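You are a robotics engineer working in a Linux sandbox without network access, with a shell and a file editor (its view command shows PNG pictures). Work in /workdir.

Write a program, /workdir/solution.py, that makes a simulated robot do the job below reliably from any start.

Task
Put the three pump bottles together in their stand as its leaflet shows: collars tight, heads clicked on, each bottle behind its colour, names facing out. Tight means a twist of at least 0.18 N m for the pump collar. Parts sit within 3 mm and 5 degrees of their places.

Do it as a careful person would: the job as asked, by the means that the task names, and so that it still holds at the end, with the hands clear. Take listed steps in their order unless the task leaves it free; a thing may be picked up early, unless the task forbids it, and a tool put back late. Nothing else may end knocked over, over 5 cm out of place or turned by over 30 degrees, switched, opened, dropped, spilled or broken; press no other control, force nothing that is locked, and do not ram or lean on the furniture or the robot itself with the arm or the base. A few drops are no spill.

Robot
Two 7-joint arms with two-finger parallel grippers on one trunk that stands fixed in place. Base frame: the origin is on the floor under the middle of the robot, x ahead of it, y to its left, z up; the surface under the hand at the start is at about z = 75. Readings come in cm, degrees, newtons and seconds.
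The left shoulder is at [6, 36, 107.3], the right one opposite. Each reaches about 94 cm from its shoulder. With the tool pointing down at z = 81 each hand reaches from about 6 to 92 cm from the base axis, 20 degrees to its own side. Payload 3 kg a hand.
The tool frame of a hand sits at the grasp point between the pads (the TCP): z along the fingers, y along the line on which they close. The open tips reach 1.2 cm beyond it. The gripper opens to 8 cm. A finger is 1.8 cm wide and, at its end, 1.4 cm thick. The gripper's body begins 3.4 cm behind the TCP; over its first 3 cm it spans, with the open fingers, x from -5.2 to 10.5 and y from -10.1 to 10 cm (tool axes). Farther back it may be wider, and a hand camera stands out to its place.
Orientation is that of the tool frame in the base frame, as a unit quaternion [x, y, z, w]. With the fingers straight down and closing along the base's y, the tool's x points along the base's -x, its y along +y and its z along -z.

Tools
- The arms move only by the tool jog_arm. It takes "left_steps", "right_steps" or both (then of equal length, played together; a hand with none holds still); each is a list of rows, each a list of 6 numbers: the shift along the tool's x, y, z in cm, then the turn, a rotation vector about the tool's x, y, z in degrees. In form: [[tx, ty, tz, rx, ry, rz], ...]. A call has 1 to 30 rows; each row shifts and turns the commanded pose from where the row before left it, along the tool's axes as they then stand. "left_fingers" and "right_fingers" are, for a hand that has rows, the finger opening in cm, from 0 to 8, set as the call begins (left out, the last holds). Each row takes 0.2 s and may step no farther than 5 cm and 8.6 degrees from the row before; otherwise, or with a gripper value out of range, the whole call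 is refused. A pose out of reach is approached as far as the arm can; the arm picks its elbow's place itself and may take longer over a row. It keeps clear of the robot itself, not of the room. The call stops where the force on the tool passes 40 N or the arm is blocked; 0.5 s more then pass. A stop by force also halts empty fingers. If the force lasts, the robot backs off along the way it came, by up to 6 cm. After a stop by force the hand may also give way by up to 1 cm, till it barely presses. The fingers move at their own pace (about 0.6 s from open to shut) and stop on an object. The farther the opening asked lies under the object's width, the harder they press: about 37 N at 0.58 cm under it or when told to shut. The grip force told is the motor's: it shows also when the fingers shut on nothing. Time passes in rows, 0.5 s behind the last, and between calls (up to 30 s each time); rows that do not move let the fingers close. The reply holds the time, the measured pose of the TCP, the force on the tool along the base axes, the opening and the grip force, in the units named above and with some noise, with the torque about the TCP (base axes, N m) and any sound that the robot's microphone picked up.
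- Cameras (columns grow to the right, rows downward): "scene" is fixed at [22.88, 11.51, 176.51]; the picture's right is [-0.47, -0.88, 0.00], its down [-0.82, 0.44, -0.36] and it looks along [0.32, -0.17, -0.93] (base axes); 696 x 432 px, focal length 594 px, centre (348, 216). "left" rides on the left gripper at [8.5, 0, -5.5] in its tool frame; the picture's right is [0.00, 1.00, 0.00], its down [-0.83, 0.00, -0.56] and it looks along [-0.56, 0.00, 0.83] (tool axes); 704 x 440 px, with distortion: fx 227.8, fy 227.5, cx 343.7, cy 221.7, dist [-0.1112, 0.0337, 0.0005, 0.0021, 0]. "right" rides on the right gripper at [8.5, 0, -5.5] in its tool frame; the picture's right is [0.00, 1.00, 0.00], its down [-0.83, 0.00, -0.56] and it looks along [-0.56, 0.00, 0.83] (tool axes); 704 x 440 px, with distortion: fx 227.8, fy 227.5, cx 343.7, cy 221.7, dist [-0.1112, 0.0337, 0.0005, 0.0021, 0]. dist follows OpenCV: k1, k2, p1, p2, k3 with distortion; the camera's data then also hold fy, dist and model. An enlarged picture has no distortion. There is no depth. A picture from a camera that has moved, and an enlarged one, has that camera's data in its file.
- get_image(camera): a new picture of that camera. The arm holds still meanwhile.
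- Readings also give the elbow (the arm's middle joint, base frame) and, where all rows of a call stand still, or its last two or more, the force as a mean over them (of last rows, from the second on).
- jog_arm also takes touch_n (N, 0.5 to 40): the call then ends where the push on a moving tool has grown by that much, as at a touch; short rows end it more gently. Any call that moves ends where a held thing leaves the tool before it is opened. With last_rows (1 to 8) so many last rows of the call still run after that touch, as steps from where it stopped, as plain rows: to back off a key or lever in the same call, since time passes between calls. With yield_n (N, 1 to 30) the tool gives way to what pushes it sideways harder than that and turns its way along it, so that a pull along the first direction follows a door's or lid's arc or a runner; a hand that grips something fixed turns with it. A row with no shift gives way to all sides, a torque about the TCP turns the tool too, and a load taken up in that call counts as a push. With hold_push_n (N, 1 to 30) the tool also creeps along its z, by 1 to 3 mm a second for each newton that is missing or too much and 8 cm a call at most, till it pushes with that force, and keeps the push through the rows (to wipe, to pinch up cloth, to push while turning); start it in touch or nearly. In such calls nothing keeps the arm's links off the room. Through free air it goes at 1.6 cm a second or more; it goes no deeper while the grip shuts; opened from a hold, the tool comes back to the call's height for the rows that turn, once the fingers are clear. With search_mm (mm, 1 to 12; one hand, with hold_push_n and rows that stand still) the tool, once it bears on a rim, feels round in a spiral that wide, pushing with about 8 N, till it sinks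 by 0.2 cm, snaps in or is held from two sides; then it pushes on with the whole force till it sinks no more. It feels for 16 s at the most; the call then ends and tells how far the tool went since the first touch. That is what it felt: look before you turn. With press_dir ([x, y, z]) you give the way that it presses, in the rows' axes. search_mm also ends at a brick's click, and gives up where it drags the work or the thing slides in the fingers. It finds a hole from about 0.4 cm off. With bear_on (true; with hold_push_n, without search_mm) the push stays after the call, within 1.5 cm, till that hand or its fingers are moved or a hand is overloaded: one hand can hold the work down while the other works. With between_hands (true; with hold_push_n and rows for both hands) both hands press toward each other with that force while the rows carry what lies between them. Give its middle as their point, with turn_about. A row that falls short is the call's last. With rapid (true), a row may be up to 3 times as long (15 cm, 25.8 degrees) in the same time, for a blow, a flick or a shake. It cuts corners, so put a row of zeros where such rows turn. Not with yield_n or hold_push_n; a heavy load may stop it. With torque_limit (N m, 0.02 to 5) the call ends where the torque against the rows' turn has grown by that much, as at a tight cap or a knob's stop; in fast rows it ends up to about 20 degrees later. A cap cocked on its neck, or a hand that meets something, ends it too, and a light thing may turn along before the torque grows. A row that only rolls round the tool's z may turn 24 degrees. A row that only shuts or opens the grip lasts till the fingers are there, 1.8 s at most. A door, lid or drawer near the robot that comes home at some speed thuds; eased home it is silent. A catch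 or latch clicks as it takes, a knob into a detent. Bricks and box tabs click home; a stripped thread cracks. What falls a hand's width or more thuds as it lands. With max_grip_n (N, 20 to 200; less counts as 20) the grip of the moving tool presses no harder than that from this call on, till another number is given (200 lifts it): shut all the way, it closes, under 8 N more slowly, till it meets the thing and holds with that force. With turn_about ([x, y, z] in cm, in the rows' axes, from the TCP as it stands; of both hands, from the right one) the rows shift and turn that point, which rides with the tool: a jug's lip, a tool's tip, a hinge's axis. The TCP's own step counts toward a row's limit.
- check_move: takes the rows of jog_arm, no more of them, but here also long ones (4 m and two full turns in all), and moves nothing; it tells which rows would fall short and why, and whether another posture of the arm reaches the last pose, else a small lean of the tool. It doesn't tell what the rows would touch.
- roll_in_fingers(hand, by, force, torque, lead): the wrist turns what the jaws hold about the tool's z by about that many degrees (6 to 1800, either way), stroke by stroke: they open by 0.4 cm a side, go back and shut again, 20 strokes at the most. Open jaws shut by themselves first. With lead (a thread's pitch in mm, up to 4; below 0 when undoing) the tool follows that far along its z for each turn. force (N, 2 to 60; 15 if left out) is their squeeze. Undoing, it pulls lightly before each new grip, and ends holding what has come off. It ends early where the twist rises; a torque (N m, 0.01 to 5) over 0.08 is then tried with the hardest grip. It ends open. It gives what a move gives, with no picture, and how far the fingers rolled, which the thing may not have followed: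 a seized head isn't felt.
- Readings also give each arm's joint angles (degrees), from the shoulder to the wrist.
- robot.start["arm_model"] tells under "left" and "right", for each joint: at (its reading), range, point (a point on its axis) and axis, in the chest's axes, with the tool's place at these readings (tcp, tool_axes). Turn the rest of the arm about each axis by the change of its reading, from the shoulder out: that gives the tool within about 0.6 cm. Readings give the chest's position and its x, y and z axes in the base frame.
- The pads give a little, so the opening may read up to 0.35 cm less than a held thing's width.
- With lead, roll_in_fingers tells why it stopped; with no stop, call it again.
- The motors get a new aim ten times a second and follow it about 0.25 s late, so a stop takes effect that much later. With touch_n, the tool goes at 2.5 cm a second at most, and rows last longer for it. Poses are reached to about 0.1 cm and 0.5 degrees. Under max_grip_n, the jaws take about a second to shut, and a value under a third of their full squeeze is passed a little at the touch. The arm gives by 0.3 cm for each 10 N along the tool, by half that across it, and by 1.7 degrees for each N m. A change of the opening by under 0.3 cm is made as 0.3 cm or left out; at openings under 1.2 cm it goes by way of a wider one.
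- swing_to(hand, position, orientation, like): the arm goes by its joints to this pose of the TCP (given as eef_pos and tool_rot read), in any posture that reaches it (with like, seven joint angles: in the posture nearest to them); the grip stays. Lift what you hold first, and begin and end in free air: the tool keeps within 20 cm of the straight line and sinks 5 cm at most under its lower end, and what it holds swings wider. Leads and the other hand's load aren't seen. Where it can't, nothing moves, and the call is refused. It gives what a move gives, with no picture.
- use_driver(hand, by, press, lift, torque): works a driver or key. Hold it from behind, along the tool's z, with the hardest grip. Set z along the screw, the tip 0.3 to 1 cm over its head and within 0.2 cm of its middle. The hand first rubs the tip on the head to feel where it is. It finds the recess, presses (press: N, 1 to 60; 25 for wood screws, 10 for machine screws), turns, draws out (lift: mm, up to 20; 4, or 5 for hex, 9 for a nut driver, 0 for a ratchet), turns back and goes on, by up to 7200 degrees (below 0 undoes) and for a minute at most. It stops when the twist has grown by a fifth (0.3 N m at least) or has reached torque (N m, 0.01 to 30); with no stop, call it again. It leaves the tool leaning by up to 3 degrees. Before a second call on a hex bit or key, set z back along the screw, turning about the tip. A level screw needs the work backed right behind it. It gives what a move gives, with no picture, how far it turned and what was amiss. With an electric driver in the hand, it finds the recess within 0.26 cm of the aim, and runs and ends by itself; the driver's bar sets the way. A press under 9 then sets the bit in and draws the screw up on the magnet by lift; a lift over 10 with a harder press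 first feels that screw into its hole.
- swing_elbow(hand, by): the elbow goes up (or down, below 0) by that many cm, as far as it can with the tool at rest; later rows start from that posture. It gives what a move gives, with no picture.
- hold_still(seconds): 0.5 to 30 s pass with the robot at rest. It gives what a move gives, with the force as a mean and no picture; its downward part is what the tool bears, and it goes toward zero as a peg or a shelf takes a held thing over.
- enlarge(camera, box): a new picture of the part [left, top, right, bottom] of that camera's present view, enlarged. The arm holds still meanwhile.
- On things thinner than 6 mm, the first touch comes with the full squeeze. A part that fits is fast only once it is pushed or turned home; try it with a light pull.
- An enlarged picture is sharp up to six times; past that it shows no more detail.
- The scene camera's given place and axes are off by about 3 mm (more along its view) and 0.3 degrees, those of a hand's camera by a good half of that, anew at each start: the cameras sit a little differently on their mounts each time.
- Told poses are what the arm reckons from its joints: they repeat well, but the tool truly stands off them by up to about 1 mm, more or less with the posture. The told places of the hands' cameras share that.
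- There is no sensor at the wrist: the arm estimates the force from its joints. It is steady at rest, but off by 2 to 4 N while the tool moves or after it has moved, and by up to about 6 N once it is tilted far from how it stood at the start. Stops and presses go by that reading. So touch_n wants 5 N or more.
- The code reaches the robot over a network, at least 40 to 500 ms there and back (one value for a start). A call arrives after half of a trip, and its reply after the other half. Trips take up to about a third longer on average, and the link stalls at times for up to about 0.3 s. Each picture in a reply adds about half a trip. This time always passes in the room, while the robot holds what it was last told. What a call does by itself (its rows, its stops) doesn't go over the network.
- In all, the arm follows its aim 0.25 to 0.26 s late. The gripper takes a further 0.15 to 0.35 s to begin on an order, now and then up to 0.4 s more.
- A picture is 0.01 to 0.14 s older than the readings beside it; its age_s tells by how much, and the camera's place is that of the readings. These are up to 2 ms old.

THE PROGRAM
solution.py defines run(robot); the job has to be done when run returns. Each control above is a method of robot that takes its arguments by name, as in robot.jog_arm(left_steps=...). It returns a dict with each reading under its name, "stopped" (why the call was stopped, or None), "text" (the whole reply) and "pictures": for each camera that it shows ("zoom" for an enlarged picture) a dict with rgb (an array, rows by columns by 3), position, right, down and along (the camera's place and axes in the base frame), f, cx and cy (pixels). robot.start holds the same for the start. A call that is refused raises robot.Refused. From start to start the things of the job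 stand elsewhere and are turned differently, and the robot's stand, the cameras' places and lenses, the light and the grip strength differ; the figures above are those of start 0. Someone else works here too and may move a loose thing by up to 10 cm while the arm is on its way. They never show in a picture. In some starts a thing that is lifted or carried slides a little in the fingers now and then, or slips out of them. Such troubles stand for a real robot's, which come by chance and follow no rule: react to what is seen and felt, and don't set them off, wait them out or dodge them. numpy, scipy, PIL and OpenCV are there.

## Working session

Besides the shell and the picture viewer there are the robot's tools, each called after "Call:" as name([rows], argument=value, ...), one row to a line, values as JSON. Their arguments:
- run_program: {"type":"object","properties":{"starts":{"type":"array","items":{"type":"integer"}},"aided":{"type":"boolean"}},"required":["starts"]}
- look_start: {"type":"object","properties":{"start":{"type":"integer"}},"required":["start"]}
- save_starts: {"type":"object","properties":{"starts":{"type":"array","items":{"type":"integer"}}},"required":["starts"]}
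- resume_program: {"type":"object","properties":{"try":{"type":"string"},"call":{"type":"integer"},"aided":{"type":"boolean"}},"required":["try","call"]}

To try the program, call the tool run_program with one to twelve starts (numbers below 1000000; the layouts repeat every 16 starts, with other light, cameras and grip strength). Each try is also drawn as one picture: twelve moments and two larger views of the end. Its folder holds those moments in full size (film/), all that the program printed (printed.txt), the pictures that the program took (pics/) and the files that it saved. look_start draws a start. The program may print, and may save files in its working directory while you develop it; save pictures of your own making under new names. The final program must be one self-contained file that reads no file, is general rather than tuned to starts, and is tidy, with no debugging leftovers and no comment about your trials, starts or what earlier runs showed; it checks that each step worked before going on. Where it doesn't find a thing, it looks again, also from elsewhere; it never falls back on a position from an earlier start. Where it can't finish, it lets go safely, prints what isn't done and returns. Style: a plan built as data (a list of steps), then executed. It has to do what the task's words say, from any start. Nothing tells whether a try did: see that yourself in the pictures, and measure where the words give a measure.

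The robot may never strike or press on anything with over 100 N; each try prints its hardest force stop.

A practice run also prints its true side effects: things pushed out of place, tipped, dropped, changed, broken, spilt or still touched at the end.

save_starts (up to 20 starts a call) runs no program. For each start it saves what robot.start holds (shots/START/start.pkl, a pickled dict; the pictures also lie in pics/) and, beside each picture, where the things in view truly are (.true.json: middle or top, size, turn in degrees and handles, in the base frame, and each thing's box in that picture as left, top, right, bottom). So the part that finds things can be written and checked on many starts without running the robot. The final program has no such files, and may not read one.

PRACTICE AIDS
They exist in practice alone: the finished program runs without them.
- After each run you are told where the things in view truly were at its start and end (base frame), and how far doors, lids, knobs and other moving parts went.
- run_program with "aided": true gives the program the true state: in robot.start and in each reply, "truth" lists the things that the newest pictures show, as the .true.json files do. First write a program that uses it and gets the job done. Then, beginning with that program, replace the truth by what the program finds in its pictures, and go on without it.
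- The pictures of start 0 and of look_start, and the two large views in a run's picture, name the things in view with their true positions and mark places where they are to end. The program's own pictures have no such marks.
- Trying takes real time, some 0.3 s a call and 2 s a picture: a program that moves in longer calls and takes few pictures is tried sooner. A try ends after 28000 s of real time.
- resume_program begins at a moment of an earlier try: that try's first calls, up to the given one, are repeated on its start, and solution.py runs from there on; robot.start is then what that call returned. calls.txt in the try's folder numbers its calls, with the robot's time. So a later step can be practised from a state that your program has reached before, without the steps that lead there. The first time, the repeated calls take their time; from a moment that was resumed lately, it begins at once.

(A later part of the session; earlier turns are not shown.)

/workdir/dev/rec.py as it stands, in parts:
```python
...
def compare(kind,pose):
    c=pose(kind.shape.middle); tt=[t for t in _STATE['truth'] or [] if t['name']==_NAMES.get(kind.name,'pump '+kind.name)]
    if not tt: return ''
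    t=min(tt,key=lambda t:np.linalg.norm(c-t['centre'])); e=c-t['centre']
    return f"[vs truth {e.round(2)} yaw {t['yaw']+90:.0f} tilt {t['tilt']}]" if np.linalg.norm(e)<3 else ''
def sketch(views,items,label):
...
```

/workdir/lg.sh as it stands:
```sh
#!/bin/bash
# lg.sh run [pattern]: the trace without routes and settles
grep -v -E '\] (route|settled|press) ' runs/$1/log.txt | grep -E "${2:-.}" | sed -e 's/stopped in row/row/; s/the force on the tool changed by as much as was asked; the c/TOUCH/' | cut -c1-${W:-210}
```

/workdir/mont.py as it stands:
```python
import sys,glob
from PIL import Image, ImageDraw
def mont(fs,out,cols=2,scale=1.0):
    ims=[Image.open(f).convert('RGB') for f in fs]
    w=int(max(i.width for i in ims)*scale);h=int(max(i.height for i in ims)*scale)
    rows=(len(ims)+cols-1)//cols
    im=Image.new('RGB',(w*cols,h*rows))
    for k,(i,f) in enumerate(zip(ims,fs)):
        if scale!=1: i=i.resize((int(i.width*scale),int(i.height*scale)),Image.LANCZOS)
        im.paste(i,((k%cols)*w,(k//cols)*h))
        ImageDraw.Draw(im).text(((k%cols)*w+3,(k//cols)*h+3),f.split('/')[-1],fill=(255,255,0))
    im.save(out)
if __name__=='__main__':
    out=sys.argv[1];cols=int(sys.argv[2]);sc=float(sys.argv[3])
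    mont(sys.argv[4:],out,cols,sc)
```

```bash
cd /workdir; for r in 021_start32 021_start33 021_start34 021_start36 020_start32 020_start34; do echo == $r; W=190 ./lg.sh $r 'hold |TROUBLE' ; done | sed -e 's/\[vs truth//' | head -120
```

```text
== 021_start32
[54 p16 83s] hold amber bottle kept [ 0.08  0.02 -0.02] 0.67 slid [ 0.07  0.02 -0.  ] 0.73 [0.94 0.94]  [-0.01 -0.01 -0.11] yaw 0 tilt 0]
[89 p22 119s] hold cream bottle kept [ 0.08  0.   -0.02] 0.67 slid [ 0.08  0.   -0.01] 0.67 [0.95 0.95]  [ 0.01 -0.01 -0.07] yaw 1 tilt 1]
[126 p28 159s] hold blue bottle kept [0.01 0.14 0.02] 1.87 slid [-0.02  0.04  0.06] 3.60 [0.86 0.9 ]  [ 0.06  0.06 -0.05] yaw -4 tilt 0]
[168 p34 209s] hold chamber kept [-0.05  0.   -0.05] 0.07 slid [-0.06  0.   -0.05] 0.06 [0.87 0.86]  [ 0.05 -0.05 -0.09] yaw -1 tilt 1]
[207 p40 253s] hold chamber kept [-0.05  0.02 -0.01] 0.28 slid [-0.03  0.02 -0.01] 0.22 [0.83 0.84]  [ 0.   -0.12 -0.06] yaw 0 tilt 1]
[246 p46 298s] hold chamber kept [-0.02 -0.01  0.01] 0.10 slid [-0.02 -0.01  0.01] 0.08 [0.87 0.87]  [ 0.01 -0.03 -0.05] yaw 23 tilt 1]
[272 p50 332s] TROUBLE put in the spring (left) the fingers met something over the spring
[314 p62 384s] hold spring kept [-0.08  0.01  0.04] 1.73 slid [-0.06  0.02 -0.05] 5.94 [0.91 0.92]  [-0.02 -0.03 -0.08] yaw 96 tilt 0]
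[350 p68 418s] hold spring kept [-0.09 -0.01  0.07] 2.08 slid [-0.42 -0.02  0.3 ] 13.43 [1.   0.95]  [-0.08  0.   -0.07] yaw 110 tilt 0]
[391 p74 464s] hold spring kept [-0.12 -0.01 -0.02] 1.62 slid [-0.42  0.   -0.16] 13.56 [0.89 0.96]  [-0.04 -0.09 -0.06] yaw 259 tilt 1]
[430 p80 508s] hold piston kept [ 0.   -0.01  0.02] 0.29 slid [-0.07 -0.01  0.05] 1.70 [0.91 0.9 ]  [ 0.02 -0.04 -0.05] yaw -56 tilt 0]
[442 p82 520s] hold piston kept [ 0.35  0.01 -0.01] 5.60 slid [ 0.37  0.01 -0.04] 4.96 [0.94 0.92]  [-0.05 -0.02 -0.07] yaw -55 tilt 6]
[442 p82 520s] TROUBLE put in the piston (left) the chamber is not where it was
[445 p83 524s] hold piston kept [-0.07 -0.05  0.  ] 1.13 slid [-0.11 -0.05 -0.03] 8.56 [0.43 0.51]  [-0.85 -0.03 -0.3 ] yaw -52 tilt 37]
[489 p95 580s] TROUBLE put in the piston (left) the piston is not where it was
[549 p115 662s] hold piston kept [-0.1  -0.01  0.08] 1.33 slid [-0.34 -0.01  0.27] 5.27 [0.9 0.9]  [ 0.06  0.01 -0.1 ] yaw 65 tilt 0]
[563 p117 675s] hold piston kept [-0.05 -0.01  0.05] 0.70 slid [-0.15 -0.01  0.16] 0.24 [0.92 0.92]  [ 0.13 -0.03 -0.13] yaw 65 tilt 1]
[576 p119 688s] hold piston kept [ 0.21 -0.02 -0.08] 3.01 slid [ 0.7  -0.01 -0.48] 15.01 [0.81 0.9 ]  [ 0.42  0.03 -0.18] yaw 64 tilt 18]
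[587 p121 698s] hold piston kept [ 0.1   0.03 -0.11] 1.91 slid [ 0.55  0.04 -0.47] 12.22 [0.79 0.95]  [ 0.39  0.09 -0.2 ] yaw 64 tilt 15]
[601 p123 711s] hold piston kept [ 0.11  0.   -0.1 ] 2.06 slid [ 0.37  0.02 -0.3 ] 9.30 [0.79 0.89]  [ 0.3   0.03 -0.13] yaw 64 tilt 13]
[612 p125 720s] hold piston kept [ 0.2   0.01 -0.03] 2.47 slid [0.21 0.01 0.02] 6.17 [0.79 0.82]  [ 0.23  0.09 -0.11] yaw 63 tilt 11]
[616 p125 726s] TROUBLE put in the piston (left) the piston would not go in
[619 p126 730s] hold piston kept [ 0.12 -0.   -0.1 ] 2.43 slid [ 0.28  0.01 -0.24] 6.99 [0.85 0.92]  [ 0.1  -0.09 -0.11] yaw 13 tilt 9]
[680 p144 815s] TROUBLE put in the piston (left) the left arm fell short
[683 p145 818s] hold piston kept [ 0.02 -0.04  0.01] 1.05 slid [-0.25  0.02 -0.68] 15.95 [0.48 0.97]  [ 0.43  0.03 -0.03] yaw 31 tilt 113]
[754 p165 918s] hold piston kept [0.1  0.02 0.04] 0.73 slid [-0.3  -0.01  0.6 ] 5.30 [0.66 0.88]  [-0.12  0.01  0.16] yaw 62 tilt 0]
[766 p167 930s] hold piston kept [ 0.08 -0.01  0.02] 0.58 slid [-1.09 -0.05  0.74] 15.27 [0.5  0.67]  [ 0.93  0.12 -0.12] yaw 61 tilt 12]
[766 p167 930s] TROUBLE put in the piston (left) the chamber is not where it was
[841 p189 1036s] hold piston kept [-0.01 -0.    0.03] 0.33 slid [-0.23  0.01  0.05] 8.01 [0.86 0.83]  [-0.03  0.   -0.02] yaw 64 tilt 0]
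[855 p191 1049s] hold piston kept [-0.01  0.02  0.01] 0.27 slid [-0.36  0.03  0.17] 8.37 [0.82 0.8 ]  [-0.06 -0.02 -0.06] yaw 64 tilt 0]
[855 p191 1049s] TROUBLE put in the piston (left) the chamber is not where it was
[858 p192 1053s] hold piston kept [-0.24  0.01 -0.01] 3.73 slid [-0.24  0.01 -0.08] 5.32 [0.85 0.91]  [-0.02 -0.   -0.08] yaw 59 tilt 4]
== 021_start33
[57 p16 106s] hold amber bottle kept [-0.02  0.06 -0.02] 0.92 slid [-0.14 -0.04  0.55] 1.51 [0.5  0.63]  [-0.76  0.1   0.71] yaw 15 tilt 1]
[64 p16 117s] TROUBLE put in the amber bottle the left arm stopped: row 4 (left hand): the force on the tool passed its limit at 40 N (the readings are from after the stop); the commanded po
[68 p17 122s] hold amber bottle kept [ 0.49  0.08 -0.06] 2.85 slid [ 0.14 -0.    0.15] 2.05 [0.5  0.55]  [-1.02  0.11  0.18] yaw 15 tilt 1]
[123 p29 201s] hold amber bottle kept [ 0.08  0.11 -0.09] 2.16 slid [ 0.07  0.1  -0.07] 1.97 [0.92 0.91]  [ 0.04  0.04 -0.04] yaw 2 tilt 0]
[132 p29 222s] TROUBLE put in the amber bottle the right arm fell short
[157 p39 254s] TROUBLE put in the amber bottle the left arm fell short
[192 p53 308s] TROUBLE put in the amber bottle the left arm fell short
[228 p67 360s] TROUBLE put in the amber bottle the left arm fell short
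[263 p81 414s] TROUBLE put in the amber bottle the left arm fell short
== 021_start34
[54 p16 92s] hold amber bottle kept [ 0.02 -0.05 -0.03] 0.61 slid [ 0.01 -0.04 -0.02] 0.80 [0.94 0.94]  [ 0.   -0.03 -0.06] yaw 0 tilt 0]
[92 p22 139s] hold cream bottle kept [ 0.12 -0.01 -0.05] 0.79 slid [ 0.13 -0.01 -0.05] 0.82 [0.94 0.94]  [ 0.01 -0.06 -0.03] yaw 1 tilt 0]
[123 p26 178s] TROUBLE put in the blue bottle the left arm stopped: row 1 (left hand): the held thing left the tool; the commanded pose is now the measured one
[170 p38 245s] hold blue bottle kept [0.01 0.   0.09] 4.24 slid [-0.28 -0.09  0.15] 4.19 [0.93 0.89]  [-0.06 -0.02 -0.03] yaw 5 tilt 0]
[207 p44 296s] hold chamber kept [-0.05  0.04  0.01] 0.30 slid [-0.05  0.04  0.01] 0.29 [0.83 0.84]  [-0.07 -0.07 -0.05] yaw 0 tilt 1]
[248 p50 350s] hold chamber kept [-0.03  0.01  0.02] 0.09 slid [-0.03  0.01  0.03] 0.09 [0.83 0.84]  [-0.06 -0.02 -0.05] yaw 0 tilt 1]
[286 p56 400s] hold chamber kept [0.07 0.09 0.04] 0.50 slid [0.04 0.09 0.04] 0.48 [0.89 0.9 ]  [-0.04  0.04 -0.04] yaw 0 tilt 1]
[300 p58 423s] hold chamber kept [ 0.25 -0.04 -0.01] 1.14 slid [ 0.27 -0.04 -0.01] 1.25 [0.88 0.88]  [-0.06 -0.01 -0.08] yaw -1 tilt 1]
[342 p64 481s] hold spring kept [-0.11  0.01 -0.  ] 2.01 slid [-0.29 -0.    0.2 ] 2.67 [0.93 0.88]  [-0.02 -0.04 -0.06] yaw 19 tilt 1]
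[382 p70 528s] hold spring kept [-0.08  0.   -0.02] 1.17 slid [-0.13  0.   -0.  ] 2.19 [0.98 0.98]  [ 0.1  -0.02 -0.1 ] yaw 217 tilt 1]
[396 p72 544s] hold spring kept [ 0.01 -0.   -0.  ] 0.47 slid [-0.03 -0.01  0.03] 0.60 [1. 1.]  [ 0.04 -0.02 -0.06] yaw 217 tilt 1]
[407 p74 556s] hold spring kept [ 0.02  0.   -0.  ] 0.66 slid [ 0.01 -0.   -0.03] 2.10 [0.99 1.  ]  [ 0.05 -0.08 -0.09] yaw 217 tilt 1]
[443 p80 597s] hold spring kept [0.03 0.01 0.03] 0.56 slid [-0.95 -0.04 -0.03] 15.36 [0.64 0.89]  [-0.05  0.03 -0.17] yaw 78 tilt 1]
[479 p86 642s] hold piston kept [-0.05 -0.   -0.02] 0.62 slid [-0.03 -0.   -0.12] 4.11 [0.92 0.9 ]  [ 0.04  0.01 -0.01] yaw 187 tilt 1]
[493 p88 658s] hold piston kept [ 0.19 -0.   -0.01] 3.02 slid [ 0.26 -0.01  0.16] 3.45 [0.69 0.85]  [0.12 0.02 0.01] yaw 187 tilt 12]
[493 p88 658s] TROUBLE put in the piston (left) the chamber is not where it was
[496 p89 663s] hold piston kept [-0.08  0.04 -0.03] 0.98 slid [-1.4  0.  -1.1] 15.57 [0.2  0.28]  [-0.89  0.   -0.33] yaw 172 tilt 52]
[545 p101 738s] TROUBLE put in the piston (left) the fingers did not get the piston
[606 p121 833s] hold piston kept [ 0.05 -0.    0.1 ] 0.08 slid [-0.35 -0.    0.38] 10.92 [0.9  0.86]  [-0.13 -0.   -0.04] yaw 213 tilt 0]
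[616 p123 845s] hold piston kept [ 0.08 -0.04 -0.05] 1.44 slid [ 0.6  0.  -0.4] 13.11 [0.65 0.9 ]  [ 0.54  0.01 -0.17] yaw 212 tilt 21]
[616 p123 845s] TROUBLE put in the piston (left) the chamber is not where it was
[619 p124 850s] hold piston kept [ 0.16  0.03 -0.08] 2.44 slid [ 0.6   0.06 -0.43] 15.50 [0.69 0.95]  [ 0.27 -0.43 -0.13] yaw 153 tilt 20]
[676 p138 937s] hold piston kept [-0.18 -0.02  0.1 ] 2.05 slid [-0.51 -0.02  0.31] 10.96 [0.93 0.83]  [-0.08 -0.04 -0.07] yaw 214 tilt 0]
[690 p140 953s] hold piston kept [ 0.04  0.   -0.02] 0.61 slid [ 0.42  0.   -0.26] 9.38 [0.56 0.68]  [ 0.24 -0.06 -0.07] yaw 213 tilt 13]
[690 p140 953s] TROUBLE put in the piston (left) the chamber is not where it was
[693 p141 958s] hold piston kept [ 0.04 -0.   -0.  ] 0.48 slid [ 0.65  0.04 -1.08] 16.53 [0.12 0.59]  [-0.92  1.63 -1.5 ] yaw 105 tilt 114]
[751 p155 1046s] hold piston kept [-0.03  0.02 -0.03] 0.31 slid [-0.06  0.03 -0.09] 2.41 [0.93 0.94]  [-0.07 -0.07  0.03] yaw 74 tilt 0]
[761 p157 1057s] hold piston kept [ 0.15 -0.03 -0.02] 2.37 slid [ 0.46 -0.02  0.19] 11.71 [0.52 0.91]  [ 0.19 -0.02 -0.34] yaw 77 tilt 14]
[761 p157 1057s] TROUBLE put in the piston (left) the chamber is not where it was
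[764 p158 1062s] hold piston kept [-0.03  0.01  0.02] 0.63 slid [-0.03  0.01  0.1 ] 4.51 [0.89 0.9 ]  [ 0.33  0.02 -0.24] yaw 77 tilt 2]
[825 p172 1148s] hold piston kept [-0.05  0.01 -0.05] 0.28 slid [-0.46 -0.01  0.18] 7.98 [0.94 0.88]  [ 0.01 -0.03 -0.09] yaw 78 tilt 0]
[836 p174 1161s] hold piston kept [0.01 0.   0.  ] 0.16 slid [-0.02  0.01  0.03] 0.40 [0.92 0.92]  [-0.04  0.02  0.  ] yaw 78 tilt 1]
[847 p176 1174s] hold piston kept [ 0.15 -0.    0.03] 1.95 slid [ 0.01 -0.01  0.13] 2.47 [0.92 0.89]  [ 0.02 -0.06 -0.03] yaw 78 tilt 5]
[858 p178 1187s] hold piston kept [ 0.02  0.01 -0.02] 0.56 slid [ 0.09  0.01 -0.09] 0.51 [0.94 0.91]  [ 0.04  0.01 -0.06] yaw 78 tilt 3]
[871 p180 1202s] hold piston kept [ 0.05  0.01 -0.01] 0.82 slid [0.01 0.01 0.01] 0.60 [0.92 0.93]  [-0.01 -0.06 -0.11] yaw 78 tilt 3]
[881 p182 1213s] hold piston kept [ 0.01 -0.   -0.  ] 0.17 slid [-0.06 -0.01  0.07] 0.18 [0.95 0.92]  [ 0.07 -0.05 -0.04] yaw 78 tilt 3]
[889 p182 1224s] TROUBLE put in the piston (left) the piston would not go in
[892 p183 1228s] hold piston kept [ 0.12 -0.01 -0.04] 2.19 slid [ 0.13 -0.01 -0.11] 0.81 [0.96 0.97]  [-0.11  0.06 -0.03] yaw 78 tilt 3]
== 021_start36
[11 p4 16s] TROUBLE put in the amber bottle the left arm fell short
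[55 p16 94s] hold amber bottle kept [ 0.07 -0.16 -0.01] 1.10 slid [ 0.05 -0.11  0.01] 1.57 [0.93 0.93]  [-0.01  0.05 -0.12] yaw 0 tilt 1]
[96 p22 147s] hold cream bottle kept [ 0.13  0.03 -0.04] 0.82 slid [ 0.13  0.03 -0.04] 0.89 [0.91 0.91]  [-0.06 -0.03 -0.07] yaw 0 tilt 0]
[135 p28 207s] hold blue bottle kept [ 0.04 -0.   -0.04] 0.43 slid [ 0.03 -0.01 -0.02] 0.90 [0.93 0.94]  [-0.05  0.01 -0.1 ] yaw -1 tilt 1]
[174 p34 262s] hold chamber kept [-0.04  0.09  0.01] 0.40 slid [-0.07  0.09  0.06] 0.44 [0.87 0.89]  [-0.06  0.   -0.06] yaw -1 tilt 1]
[210 p40 307s] hold chamber kept [-0.07 -0.08  0.04] 0.40 slid [-0.07 -0.07  0.08] 0.35 [0.87 0.88]  [-0.02 -0.03 -0.03] yaw -1 tilt 2]
[249 p46 355s] hold chamber kept [-0.09  0.01  0.  ] 0.26 slid [-0.11  0.01  0.02] 0.20 [0.9  0.89]  [-0.01  0.02 -0.03] yaw -1 tilt 2]
[263 p48 378s] hold chamber kept [-0.01 -0.03 -0.  ] 0.14 slid [-0.01 -0.03 -0.  ] 0.14 [0.92 0.92]  [-0.06 -0.03 -0.03] yaw -1 tilt 1]
[305 p54 435s] hold spring kept [-0.16  0.02 -0.  ] 2.05 slid [-0.42 -0.01  0.22] 9.21 [0.91 0.89]  [ 0.09 -0.02 -0.09] yaw 36 tilt 1]
[315 p54 454s] TROUBLE put in the spring (left) the right arm fell short
[338 p62 487s] TROUBLE put in the spring (left) the right arm fell short
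[363 p72 520s] TROUBLE put in the spring (left) the left arm fell short
[399 p86 566s] TROUBLE put in the spring (left) the left arm fell short
[435 p100 615s] TROUBLE put in the spring (left) the left arm fell short
[471 p114 666s] TROUBLE put in the spring (left) the left arm fell short
== 020_start32
[54 p16 80s] hold amber bottle kept [0.04 0.05 0.05] 0.44 slid [0.03 0.04 0.07] 0.39 [0.94 0.94]  [-0.05 -0.01 -0.11] yaw 0 tilt 0]
[86 p22 115s] hold cream bottle kept [ 0.05 -0.    0.03] 4.49 slid [0.05 0.   0.05] 4.48 [0.94 0.94]  [-0.07  0.01 -0.09] yaw 5 tilt 1]
[123 p28 155s] hold blue bottle kept [-0.32  0.01  0.05] 1.19 slid [-0.3   0.    0.07] 1.11 [0.82 0.83]  [ 0.09  0.01 -0.1 ] yaw -1 tilt 0]
[137 p30 169s] hold blue bottle kept [ 0.02  0.   -0.01] 0.22 slid [0.01 0.   0.01] 0.27 [0.83 0.83]  [ 0.15  0.   -0.08] yaw 0 tilt 1]
[151 p32 182s] hold blue bottle kept [ 0.11  0.01 -0.02] 0.58 slid [ 0.2   0.   -0.03] 1.24 [0.84 0.84]  [ 0.13  0.06 -0.13] yaw 0 tilt 2]
[189 p38 229s] hold chamber kept [-0.02  0.01 -0.  ] 0.13 slid [-0.09  0.01  0.03] 0.07 [0.88 0.88]  [ 0.01 -0.05 -0.12] yaw 0 tilt 0]
[227 p44 273s] hold chamber kept [ 0.02  0.01 -0.01] 0.05 slid [-0.07  0.01 -0.01] 0.39 [0.88 0.88]  [ 0.06 -0.08 -0.13] yaw 0 tilt 0]
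[242 p46 293s] TROUBLE put in the chamber (middle) the chamber does not sit in its place
[267 p56 324s] TROUBLE put in the chamber (middle) there is no clear way for the left arm
[301 p70 366s] TROUBLE put in the chamber (middle) there is no clear way for the left arm
[335 p84 410s] TROUBLE put in the chamber (middle) there is no clear way for the left arm
[369 p98 448s] TROUBLE put in the chamber (middle) there is no clear way for the left arm
[403 p112 491s] TROUBLE put in the chamber (middle) there is no clear way for the left arm
== 020_start34
[57 p16 93s] hold amber bottle kept [0.04 0.16 0.  ] 0.89 slid [0.03 0.14 0.03] 1.09 [0.95 0.95]  [-0.05  0.03 -0.04] yaw 0 tilt 1]
[92 p22 136s] hold cream bottle kept [ 0.09  0.01 -0.01] 0.43 slid [ 0.09  0.01 -0.01] 0.40 [0.93 0.94]  [-0.06  0.   -0.05] yaw 0 tilt 0]
[129 p28 183s] hold blue bottle kept [0.07 0.03 0.01] 1.18 slid [-0.11 -0.04  0.02] 0.84 [0.92 0.88]  [-0.    0.03 -0.01] yaw 0 tilt 0]
[168 p34 236s] hold chamber kept [-0.03 -0.05 -0.01] 0.16 slid [-0.03 -0.05 -0.01] 0.14 [0.83 0.84]  [-0.02 -0.07 -0.1 ] yaw 0 tilt 1]
[209 p40 290s] hold chamber kept [0.07 0.   0.01] 0.58 slid [0.09 0.01 0.04] 0.81 [0.87 0.87]  [-0.11  0.01 -0.04] yaw -19 tilt 1]
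[247 p46 340s] hold chamber kept [0.09 0.02 0.01] 0.26 slid [ 0.08  0.02 -0.  ] 0.19 [0.88 0.89]  [-0.04 -0.01 -0.04] yaw -1 tilt 1]
[286 p52 396s] hold spring kept [-0.06  0.   -0.02] 0.82 slid [-0.68 -0.05  0.05] 11.69 [0.76 0.97]  [ 0.3  -0.08 -0.15] yaw 19 tilt 2]
```

```bash
cd /workdir; python3 dev/slides.py $(ls runs | grep -E '^0(20|21)') 2>&1 | grep -v -E 'piston' | cut -c1-200; python3 dev/calls.py 021_start33 44 66 'bottle' | cut -c1-220
```

```text
== 020_start32
80 jog_arm left refill bottle d [0.04 0.03 0.08] dyaw 5 dtilt 1 w 2.64 rows 9   [ 69.5   -9.11 105.29]
== 020_start34
203 jog_arm right pump chamber d [-0.06 -0.01  0.04] dyaw -24 dtilt 0 w 1.84 rows 4   [ 60.78 -29.04 106.83]
204 jog_arm right pump chamber d [ 0.04 -0.    0.03] dyaw 6 dtilt 1 w 1.81 rows 9   [ 64.23  -3.49 106.76]
214 jog_arm right pump chamber d [-0.05  0.04  0.21] dyaw 1 dtilt 0 w 1.78 rows 30 touch stopped in row 30 (right hand): the forc [58.37 -3.62 91.23]
287 jog_arm left pump spring d [-0.04 -0.04  0.  ] dyaw -1 dtilt 9 w 1.15 rows 3   [58.55  3.3  95.13]
350 jog_arm left pump spring d [ 0.05  0.06 -0.05] dyaw -1 dtilt 9 w 1.15 rows 2   [58.6   3.35 95.25]
361 jog_arm left pump spring d [ 0.    0.07 -0.02] dyaw 2 dtilt -14 w 1.15 rows 4   [40.32 35.04 80.05]
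412 jog_arm left pump spring d [ 0.01 -0.01  0.07] dyaw 0 dtilt 14 w 1.15 rows 3   [58.77  3.42 95.37]
== 021_start32
240 jog_arm right pump chamber d [-0.07 -0.02  0.07] dyaw 24 dtilt 0 w 1.8 rows 4   [ 65.84 -41.55 106.85]
251 jog_arm right pump chamber d [ 0.   -0.01  0.02] dyaw -11 dtilt 0 w 1.8 rows 30 touch  [ 63.19 -16.48  91.25]
386 jog_arm right pump spring d [ 0.01  0.03 -0.03] dyaw -26 dtilt 0 w 1.16 rows 9   [ 69.76 -16.75  98.07]
== 021_start33
50 jog_arm left refill bottle d [0.34 0.09 0.76] dyaw 1 dtilt 1 w 2.54 rows 4   [ 75.86   8.51 103.09]
64 jog_arm left refill bottle d [-0.01  0.04 -0.28] dyaw -0 dtilt 0 w 2.54 rows 9 touch stopped in row 4 (left hand): the force  [73.77 -1.71 92.59]
== 021_start34
164 jog_arm left refill bottle d [-0.03  0.    0.14] dyaw 5 dtilt 0 w 2.66 rows 14   [ 64.54 -11.4  105.31]
== 021_start36
44 91s jog_ l 2   [75.61  8.79 88.61] ax [ 0.26 -0.01] F [ 0.1 -2.8  0.3] w 4.31   bottle [76.9, 8.3, 82.4] y-76 t0
45 92s jog_ l 2   [75.79  8.58 88.76] ax [ 0.25 -0.01] F [ 0.2 -1.2 -0.2] w 4.31   
46 94s jog_ l 2   [75.87  8.57 88.63] ax [0.26 0.  ] F [ 0.6 -0.1 -0.8] w 4.31   
47 95s jog_ l 2   [75.87  8.56 88.62] ax [0.26 0.  ] F [ 0.7 -0.3 -0.7] w 4.31   
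48 97s jog_ l 1   [75.86  8.56 88.65] ax [0.26 0.  ] F [ 0.4 -0.8 -1.2] w 2.57   
49 98s jog_ l 3   [75.83  8.5  91.17] ax [0.26 0.  ] F [-0.2 -0.4 -1.3] w 2.57   bottle [76.9, 8.4, 85.0] y-76 t1
50 100s jog_ l 4   [ 75.86   8.51 103.09] ax [0.26 0.  ] F [ 0.2 -2.  -1.6] w 2.54   bottle [76.8, 8.5, 96.1] y-75 t2
51 101s jog_ l 4   [ 79.64  -1.57 103.14] ax [ 0.26 -0.  ] F [ 0.3 -0.4 -0.4] w 2.54   bottle [80.6, -1.6, 96.2] y-75 t1
52 102s jog_ l 3   [79.59 -1.6  96.82] ax [ 0.26 -0.  ] F [-1.5 -2.2 -0.3] w 2.54   bottle [80.5, -1.7, 89.9] y-75 t1
53 103s jog_ l 1   [79.59 -1.61 96.83] ax [ 0.26 -0.  ] F [-1.4 -1.9 -0.4] w 2.54   
55 105s jog_ l 3   [73.54 -1.53 95.29] ax [ 0.26 -0.  ] F [-0.1 -0.7 -1. ] w 2.54   bottle [74.5, -1.6, 88.4] y-75 t1
56 106s jog_ l 1   [73.56 -1.53 95.27] ax [ 0.26 -0.  ] F [-0.4 -0.6 -0.9] w 2.54   
58 109s jog_ l 2   [73.62 -1.67 93.75] ax [0.25 0.01] F [ 0.9 -1.8 -1.7] w 2.54   bottle [74.5, -1.7, 86.8] y-74 t2
59 111s jog_ l 3   [73.61 -1.66 92.99] ax [0.26 0.01] F [-1.7  0.7  7.1] w 2.54   bottle [74.5, -1.7, 86.1] y-74 t2
60 112s jog_ l 2   [73.7  -1.66 93.04] ax [0.25 0.01] F [-2.4  1.4 13.7] w 2.54   
61 113s jog_ l 2   [73.65 -1.68 93.03] ax [0.25 0.01] F [-3.9  2.7 21. ] w 2.54   
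62 114s jog_ l 2   [73.65 -1.67 93.02] ax [0.26 0.  ] F [-4.5  1.7 26.1] w 2.54   
63 115s jog_ l 2   [73.62 -1.7  92.96] ax [0.26 0.01] F [-5.6  2.1 31.6] w 2.54   
64 117s jog_ l 9 T [73.77 -1.71 92.59] ax [0.26 0.  ] F [-1.2 -1.2  1.6] w 2.54 STOP  
65 119s jog_ l 9   [ 73.81  -1.7  102.99] ax [0.26 0.  ] F [ 0.7 -0.5 -2.5] w 2.54   bottle [74.8, -1.7, 96.4] y-74 t1
66 121s jog_ l 4   [ 75.82   8.58 103.01] ax [ 0.26 -0.  ] F [ 1.3 -1.6 -0.5] w 2.54   bottle [76.8, 8.5, 96.4] y-75 t1
```

```bash
cd /workdir; python3 dev/calls.py 021_start34 117 126 'bottle' | cut -c1-220; W=200 ./lg.sh 021_start34 | sed -n '/^\[123 /,/^\[170 /p' | head -30; ls runs/019_start32 | head -20; grep -n "left the tool" -r runs/*/calls.txt | cut -c1-200 | head
```

```text
117 171s jog_ l 2   [61.   30.31 88.59] ax [0. 0.] F [0.5 1.2 0.2] w 4.28   
118 172s jog_ l 2   [60.97 30.31 88.51] ax [0. 0.] F [0.2 0.3 1.8] w 4.28   
119 173s jog_ l 2   [61.01 30.22 88.51] ax [ 0. -0.] F [0.1 1.  0.8] w 4.28   
120 174s jog_ l 2   [61.   30.23 88.53] ax [-0. -0.] F [0.  2.  0.8] w 4.28   
121 176s jog_ l 1   [61.   30.23 88.53] ax [-0. -0.] F [0.  1.9 0.8] w 2.67   
122 178s jog_ l 3   [61.   30.25 90.94] ax [-0. -0.] F [ 1.5  0.9 -1.3] w 2.75   bottle [61.0, 30.2, 84.5] y-93 t0
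123 178s jog_ l 5   [61.01 30.2  91.78] ax [-0. -0.] F [ 0.1  0.3 -0.2] w 0.0 STOP  bottle [60.9, 30.0, 82.4] y-93 t0
124 180s jog_ l 1   [61.04 30.22 91.78] ax [-0. -0.] F [-1.   1.  -0.8] w 1.09   
125 181s jog_ l 3   [ 60.98  30.29 104.22] ax [-0. -0.] F [-1.7  0.7 -1.9] w 1.09   
126 184s jog_ l 7   [ 54.84   0.98 104.25] ax [-0.26  0.  ] F [-0.5  1.1  0.5] w 7.98   
[123 p26 178s] stop left row 1 (left hand): the held thing left the tool; the commanded pose is now the  [61.01 30.2  91.78] for [ 61.01  30.27 105.27] [ 0.1  0.3 -0.2]
[123 p26 178s] TROUBLE put in the blue bottle the left arm stopped: row 1 (left hand): the held thing left the tool; the commanded pose is now the measured one
[123 p26 178s] STEP put in the blue bottle
[144 p34 205s] found blue bottle [(0.78, [60.9, 30.1, 76.2], 0), (0.28, [59.8, 27.5, 78.9], 93)]
[147 p34 214s] transfer blue bottle <[60.91 30.02 76.23] yaw 86.4 lean 0.0> left cost 0.00 open 4.32 height 0.00
[154 p36 223s] relocated blue bottle <[60.96 29.91 76.2 ] yaw 87.1 lean 0.3> moved [ 0.05 -0.11 -0.03] [0.91 0.95] [vs truth [ 0.03 -0.06 -0.  ] yaw -3 tilt 0]
[161 p36 234s] gripped blue bottle 2.67 [-0.1  0.  -0.4]
[170 p38 245s] hold blue bottle kept [0.01 0.   0.09] 4.24 slid [-0.28 -0.09  0.15] 4.19 [0.93 0.89] [vs truth [-0.06 -0.02 -0.03] yaw 5 tilt 0]
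calls.txt
film
film.png
k001_p0_amber_bottle.jpg
k002_p0_held_amber_bottle.jpg
k003_p0_stand.jpg
k004_p0_stand.jpg
k005_p0_amber_bottle.jpg
k006_p0_cream_bottle.jpg
k007_p0_held_cream_bottle.jpg
k008_p0_stand.jpg
k009_p0_stand.jpg
k010_p0_cream_bottle.jpg
k011_p0_blue_bottle.jpg
log.txt
pics
printed.txt
solution.py
```

```bash
cd /workdir; grep -n -B6 -A2 "left the tool" runs/019_start32/log.txt | cut -c1-220 | head -20; grep -l "left the tool" runs/*/log.txt runs/*/printed.txt 2>/dev/null; cat runs/021_start34/printed.txt | head -30 | cut -c1-250; du -sh runs; df -h . | tail -1
```

```text
71-[0 p0 0s] route left [[63.7, -9.1, 92.9], [71.2, 27.3, 92.9]] 8
72-[0 p0 0s] route left [[65.3, 26.5, 91.4]] 8
73-[0 p0 0s] relocated blue bottle <[65.56 26.43 76.  ] yaw 8.9 lean 0.4> moved [ 0.14 -0.1  -0.02] [0.87 0.87] 
74-[0 p0 0s] settled 1 [0.02 0.02 0.06] 0.15
75-[0 p0 0s] gripped blue bottle 2.64 [ 0.9 -0.8  1.6]
76-[0 p0 0s] route left [[65.5, 26.4, 105.6], [69.6, -16.5, 105.6], [69.6, -16.5, 96.4]] 0
77:[0 p0 0s] stop left stopped in row 5 (left hand): the held thing left the tool; the commanded pose is now the  [ 66.8   13.24 105.56] for [ 69.61 -16.49 105.61] [-0.6 -1.8  1.1]
78-[0 p0 0s] Traceback (most recent call last):
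79-  File "solution.py", line 1597, in run
--
97-    ~~~~~~~~~~~^^^^^^^^^^^^^^^^^^^^
98-  File "solution.py", line 1285, in follow
99-    arm.go(*leg[1:], pace=pace, fingers=opening if leg is legs[-1] else None)
100-    ~~~~~~^^^^^^^^^^^^^^^^^^^^^^^^^^^^^^^^^^^^^^^^^^^^^^^^^^^^^^^^^^^^^^^^^^^
101-  File "solution.py", line 848, in go
102-    raise Trouble(f"the {self.side} arm stopped: {stop}")
103:<run_path>.Trouble: the left arm stopped: stopped in row 5 (left hand): the held thing left the tool; the commanded pose is now the measured one
104-
runs/006_start8/log.txt
runs/019_start32/log.txt
runs/021_start32/log.txt
runs/021_start34/log.txt
runs/019_start32/printed.txt
runs/021_start34/printed.txt
put in the blue bottle: the left arm stopped: stopped in row 1 (left hand): the held thing left the tool; the commanded pose is now the measured one
put in the piston (left): the chamber is not where it was
put in the piston (left): the fingers did not get the piston
put in the piston (left): the chamber is not where it was
put in the piston (left): the chamber is not where it was
put in the piston (left): the chamber is not where it was
put in the piston (left): the piston would not go in
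Not done: put in the piston (left), put in the piston (middle), put in the piston (right), tighten the collar (left), tighten the collar (middle), tighten the collar (right), click on the head (left), click on the head (middle), click on the head (ri
712M	runs
/dev/vda        252G  2.2G   79G   3% /
```

```bash
cd /workdir; ls runs/021_start34/*held* | head -20; python3 mont.py v/held.png 3 0.66 runs/021_start34/k*held_spring*.jpg runs/021_start33/k002*held*.jpg runs/021_start32/k*held_spring*.jpg
```

```text
runs/021_start34/k002_p16_held_amber_bottle.jpg
runs/021_start34/k007_p22_held_cream_bottle.jpg
runs/021_start34/k013_p38_held_blue_bottle.jpg
runs/021_start34/k018_p44_held_chamber.jpg
runs/021_start34/k023_p50_held_chamber.jpg
runs/021_start34/k028_p56_held_chamber.jpg
runs/021_start34/k030_p58_held_chamber.jpg
runs/021_start34/k035_p64_held_spring.jpg
runs/021_start34/k039_p70_held_spring.jpg
runs/021_start34/k041_p72_held_spring.jpg
runs/021_start34/k043_p74_held_spring.jpg
runs/021_start34/k047_p80_held_spring.jpg
runs/021_start34/k051_p86_held_piston.jpg
runs/021_start34/k053_p88_held_piston.jpg
runs/021_start34/k055_p89_held_piston.jpg
runs/021_start34/k060_p121_held_piston.jpg
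runs/021_start34/k062_p123_held_piston.jpg
runs/021_start34/k064_p124_held_piston.jpg
runs/021_start34/k068_p138_held_piston.jpg
runs/021_start34/k070_p140_held_piston.jpg
```

View /workdir/v/held.png

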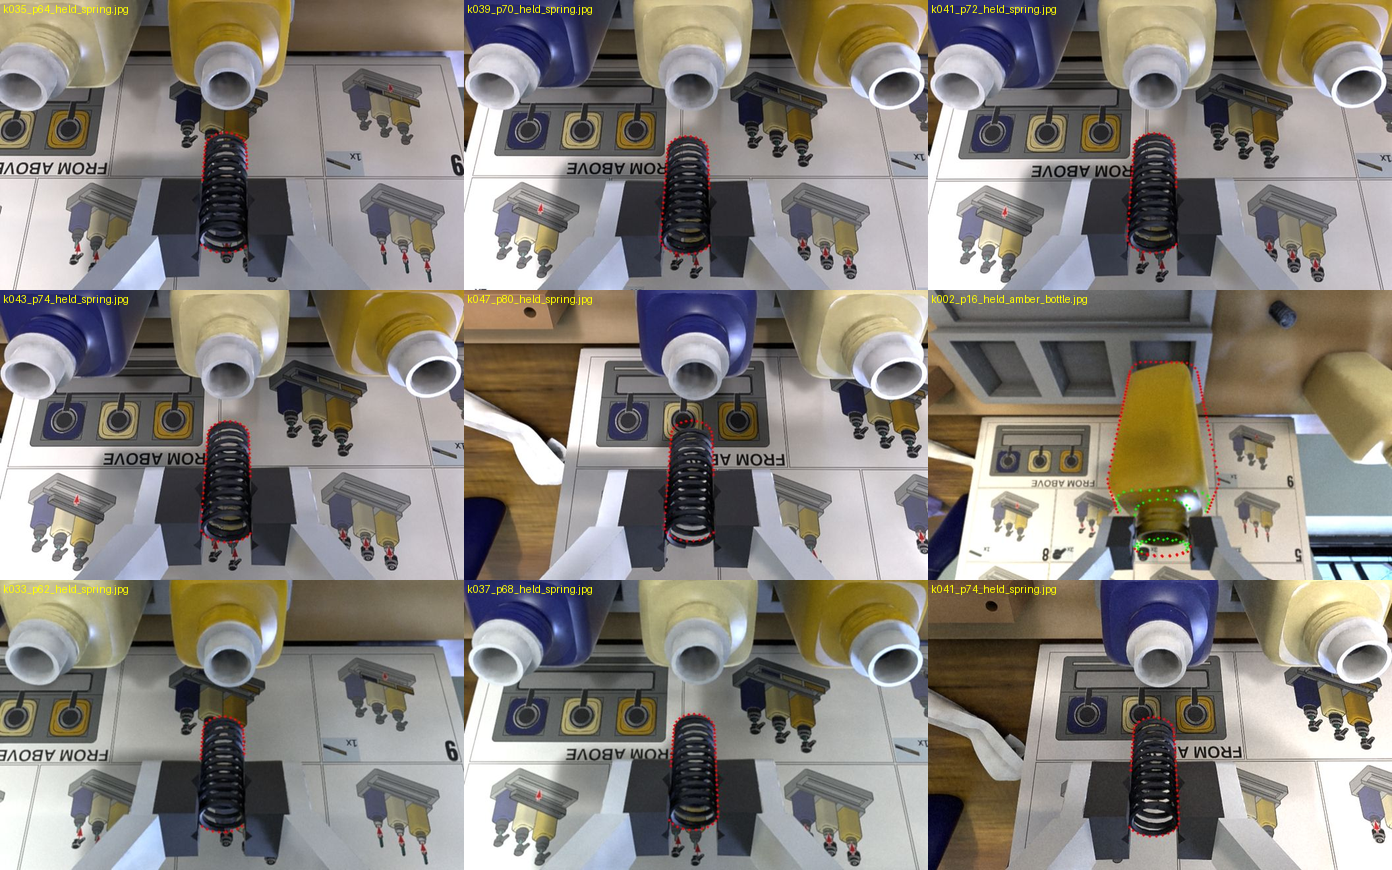

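```bash
cd /workdir; W=220 ./lg.sh 021_start33 | head -32; python3 dev/calls.py 021_start33 36 45 'bottle' | cut -c1-220
```

```text
[4 p1 4s] calibrated left <[-0.12  0.03 -0.07] yaw 0.0 lean 0.0> 0.96
[7 p3 6s] calibrated right <[0.05 0.13 0.02] yaw -0.1 lean 0.0> 0.96
[8 p4 6s] board <[65.57 -8.96 76.33] yaw 0.0 lean 0.0> 0.88
[8 p4 6s] STEP put in the amber bottle
[30 p12 40s] found stand [(0.76, [73.7, -9.1, 76.3], 1), (0.08, [84.4, -15.1, 74.8], 2)]
[30 p12 40s] found amber bottle [(0.66, [75.9, 8.4, 76.2], 1), (0.19, [73.7, 6.1, 79.2], 92)]
[30 p12 40s] found blue bottle [(0.51, [76.0, 25.2, 76.3], 1), (0.19, [87.0, -54.0, 77.9], 93)]
[30 p12 40s] found cream bottle [(0.41, [75.9, 16.9, 76.5], 1), (0.13, [73.9, 17.1, 79.4], 94)]
[30 p12 40s] found drip tray [(0.72, [53.9, -5.6, 76.3], 4), (0.35, [55.0, 15.5, 77.9], 89)]
[30 p12 40s] found name strip [(0.52, [53.4, 16.0, 76.6], 2), (0.51, [46.0, -59.9, 74.9], 77)]
[30 p12 40s] found chamber [(0.51, [75.7, -34.0, 76.4], 1), (0.48, [75.7, -26.4, 76.3], 1), (0.47, [75.8, -41.4, 76.4], 1), (0.25, [78.6, -38.8, 76.5], 32)]
[30 p12 40s] found piston [(0.66, [57.0, 19.9, 76.3], 2), (0.61, [48.8, 22.4, 75.3], 1), (0.56, [66.1, 26.8, 76.5], 0)]
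[30 p12 40s] found collar [(0.63, [67.0, -26.6, 76.3], 3), (0.62, [68.3, -34.2, 76.3], 3), (0.59, [67.0, -41.6, 76.3], 2), (0.29, [57.1, -33.0, 75.9], 3)]
[30 p12 40s] found head [(0.66, [58.4, -41.7, 76.2], 4), (0.65, [58.7, -26.5, 76.5], 6), (0.62, [57.0, -33.3, 76.3], 2), (0.17, [57.9, -33.1, 77.6], 88)]
[30 p12 40s] found spring [(0.58, [69.7, 8.3, 76.2], 2), (0.39, [62.4, 18.3, 76.3], 0), (0.27, [54.3, 14.8, 77.0], 89), (0.26, [54.3, 12.0, 77.0], 89)]
[33 p12 75s] transfer amber bottle <[75.95  8.39 76.17] yaw 8.1 lean 0.0> left cost 0.50 open 4.32 height 0.00
[40 p14 85s] relocated amber bottle <[75.95  8.52 76.18] yaw -0.5 lean 0.2> moved [-0.    0.13  0.01] [0.93 0.93] [vs truth [-0.02  0.02 -0.02] yaw 0 tilt 0]
[48 p14 97s] gripped amber bottle 2.57 [ 0.4 -0.8 -1.2]
[57 p16 106s] hold amber bottle kept [-0.02  0.06 -0.02] 0.92 slid [-0.14 -0.04  0.55] 1.51 [0.5  0.63] [vs truth [-0.76  0.1   0.71] yaw 15 tilt 1]
[57 p16 106s] relocated stand <[73.63 -9.01 76.12] yaw 0.1 lean 0.9> moved [-0.08  0.04 -0.16] [0.98 0.98] 
[64 p16 117s] stop left row 4 (left hand): the force on the tool passed its limit at 40 N (the readings [73.77 -1.71 92.59] for [73.62 -1.62 89.28] [-1.2 -1.2  1.6]
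[64 p16 117s] TROUBLE put in the amber bottle the left arm stopped: row 4 (left hand): the force on the tool passed its limit at 40 N (the readings are from after the stop); the commanded pose is now the measured one
[64 p16 117s] STEP put in the amber bottle
[68 p17 122s] hold amber bottle kept [ 0.49  0.08 -0.06] 2.85 slid [ 0.14 -0.    0.15] 2.05 [0.5  0.55] [vs truth [-1.02  0.11  0.18] yaw 15 tilt 1]
[74 p17 131s] stop left row 4 (left hand): TOUCH [75.81  8.45 89.01] for [75.78  8.47 88.56] [-0.1 -1.5  0.3]
[96 p25 159s] found spring [(0.39, [62.4, 14.4, 76.3], 2), (0.23, [54.1, 14.7, 76.9], 90)]
[99 p25 170s] transfer amber bottle <[76.92  8.23 76.21] yaw 7.6 lean 0.0> left cost 0.50 open 4.32 height 0.00
[106 p27 179s] relocated amber bottle <[77.22  8.42 76.14] yaw 15.4 lean 0.3> moved [ 0.3   0.19 -0.07] [0.9  0.85] [vs truth [ 0.1   0.05 -0.06] yaw 18 tilt 0]
[114 p27 191s] gripped amber bottle 2.64 [ 0.  -1.1 -0.2]
[123 p29 201s] hold amber bottle kept [ 0.08  0.11 -0.09] 2.16 slid [ 0.07  0.1  -0.07] 1.97 [0.92 0.91] [vs truth [ 0.04  0.04 -0.04] yaw 2 tilt 0]
[123 p29 201s] relocated stand <[73.64 -9.   76.11] yaw 0.0 lean 0.9> moved [-0.06 -0.06 -0.17] [0.96 0.97] 
[127 p29 208s] inserted amber bottle height 0.02 end 0.00 [ 1.1 -0.1  1.2] [vs truth [ 0.05  0.04 -0.04] yaw 0 tilt 0]
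36 82s jog_ l 1   [80.93 10.29 93.04] ax [0.26 0.04] F [ 0.1  0.2 -0.9] w 4.31   
38 84s jog_ l 3   [75.09  9.48 91.41] ax [0.26 0.04] F [ 0.2 -1.9  0.3] w 4.31   
39 85s jog_ l 1   [75.1   9.47 91.42] ax [0.26 0.04] F [ 0.4 -1.8  0.4] w 4.31   
41 87s jog_ l 2   [75.13  9.58 91.44] ax [0.26 0.  ] F [-1.4 -0.2  0.6] w 4.31   
42 89s jog_ l 6 T [75.18  9.63 88.62] ax [0.26 0.  ] F [ 1.  -1.1  0.6] w 4.31   bottle [76.8, 8.5, 82.5] y-79 t2
43 90s jog_ l 2   [75.19  9.61 88.61] ax [0.26 0.  ] F [ 1.  -1.3  0.4] w 4.31   
44 91s jog_ l 2   [75.61  8.79 88.61] ax [ 0.26 -0.01] F [ 0.1 -2.8  0.3] w 4.31   bottle [76.9, 8.3, 82.4] y-76 t0
45 92s jog_ l 2   [75.79  8.58 88.76] ax [ 0.25 -0.01] F [ 0.2 -1.2 -0.2] w 4.31   
```

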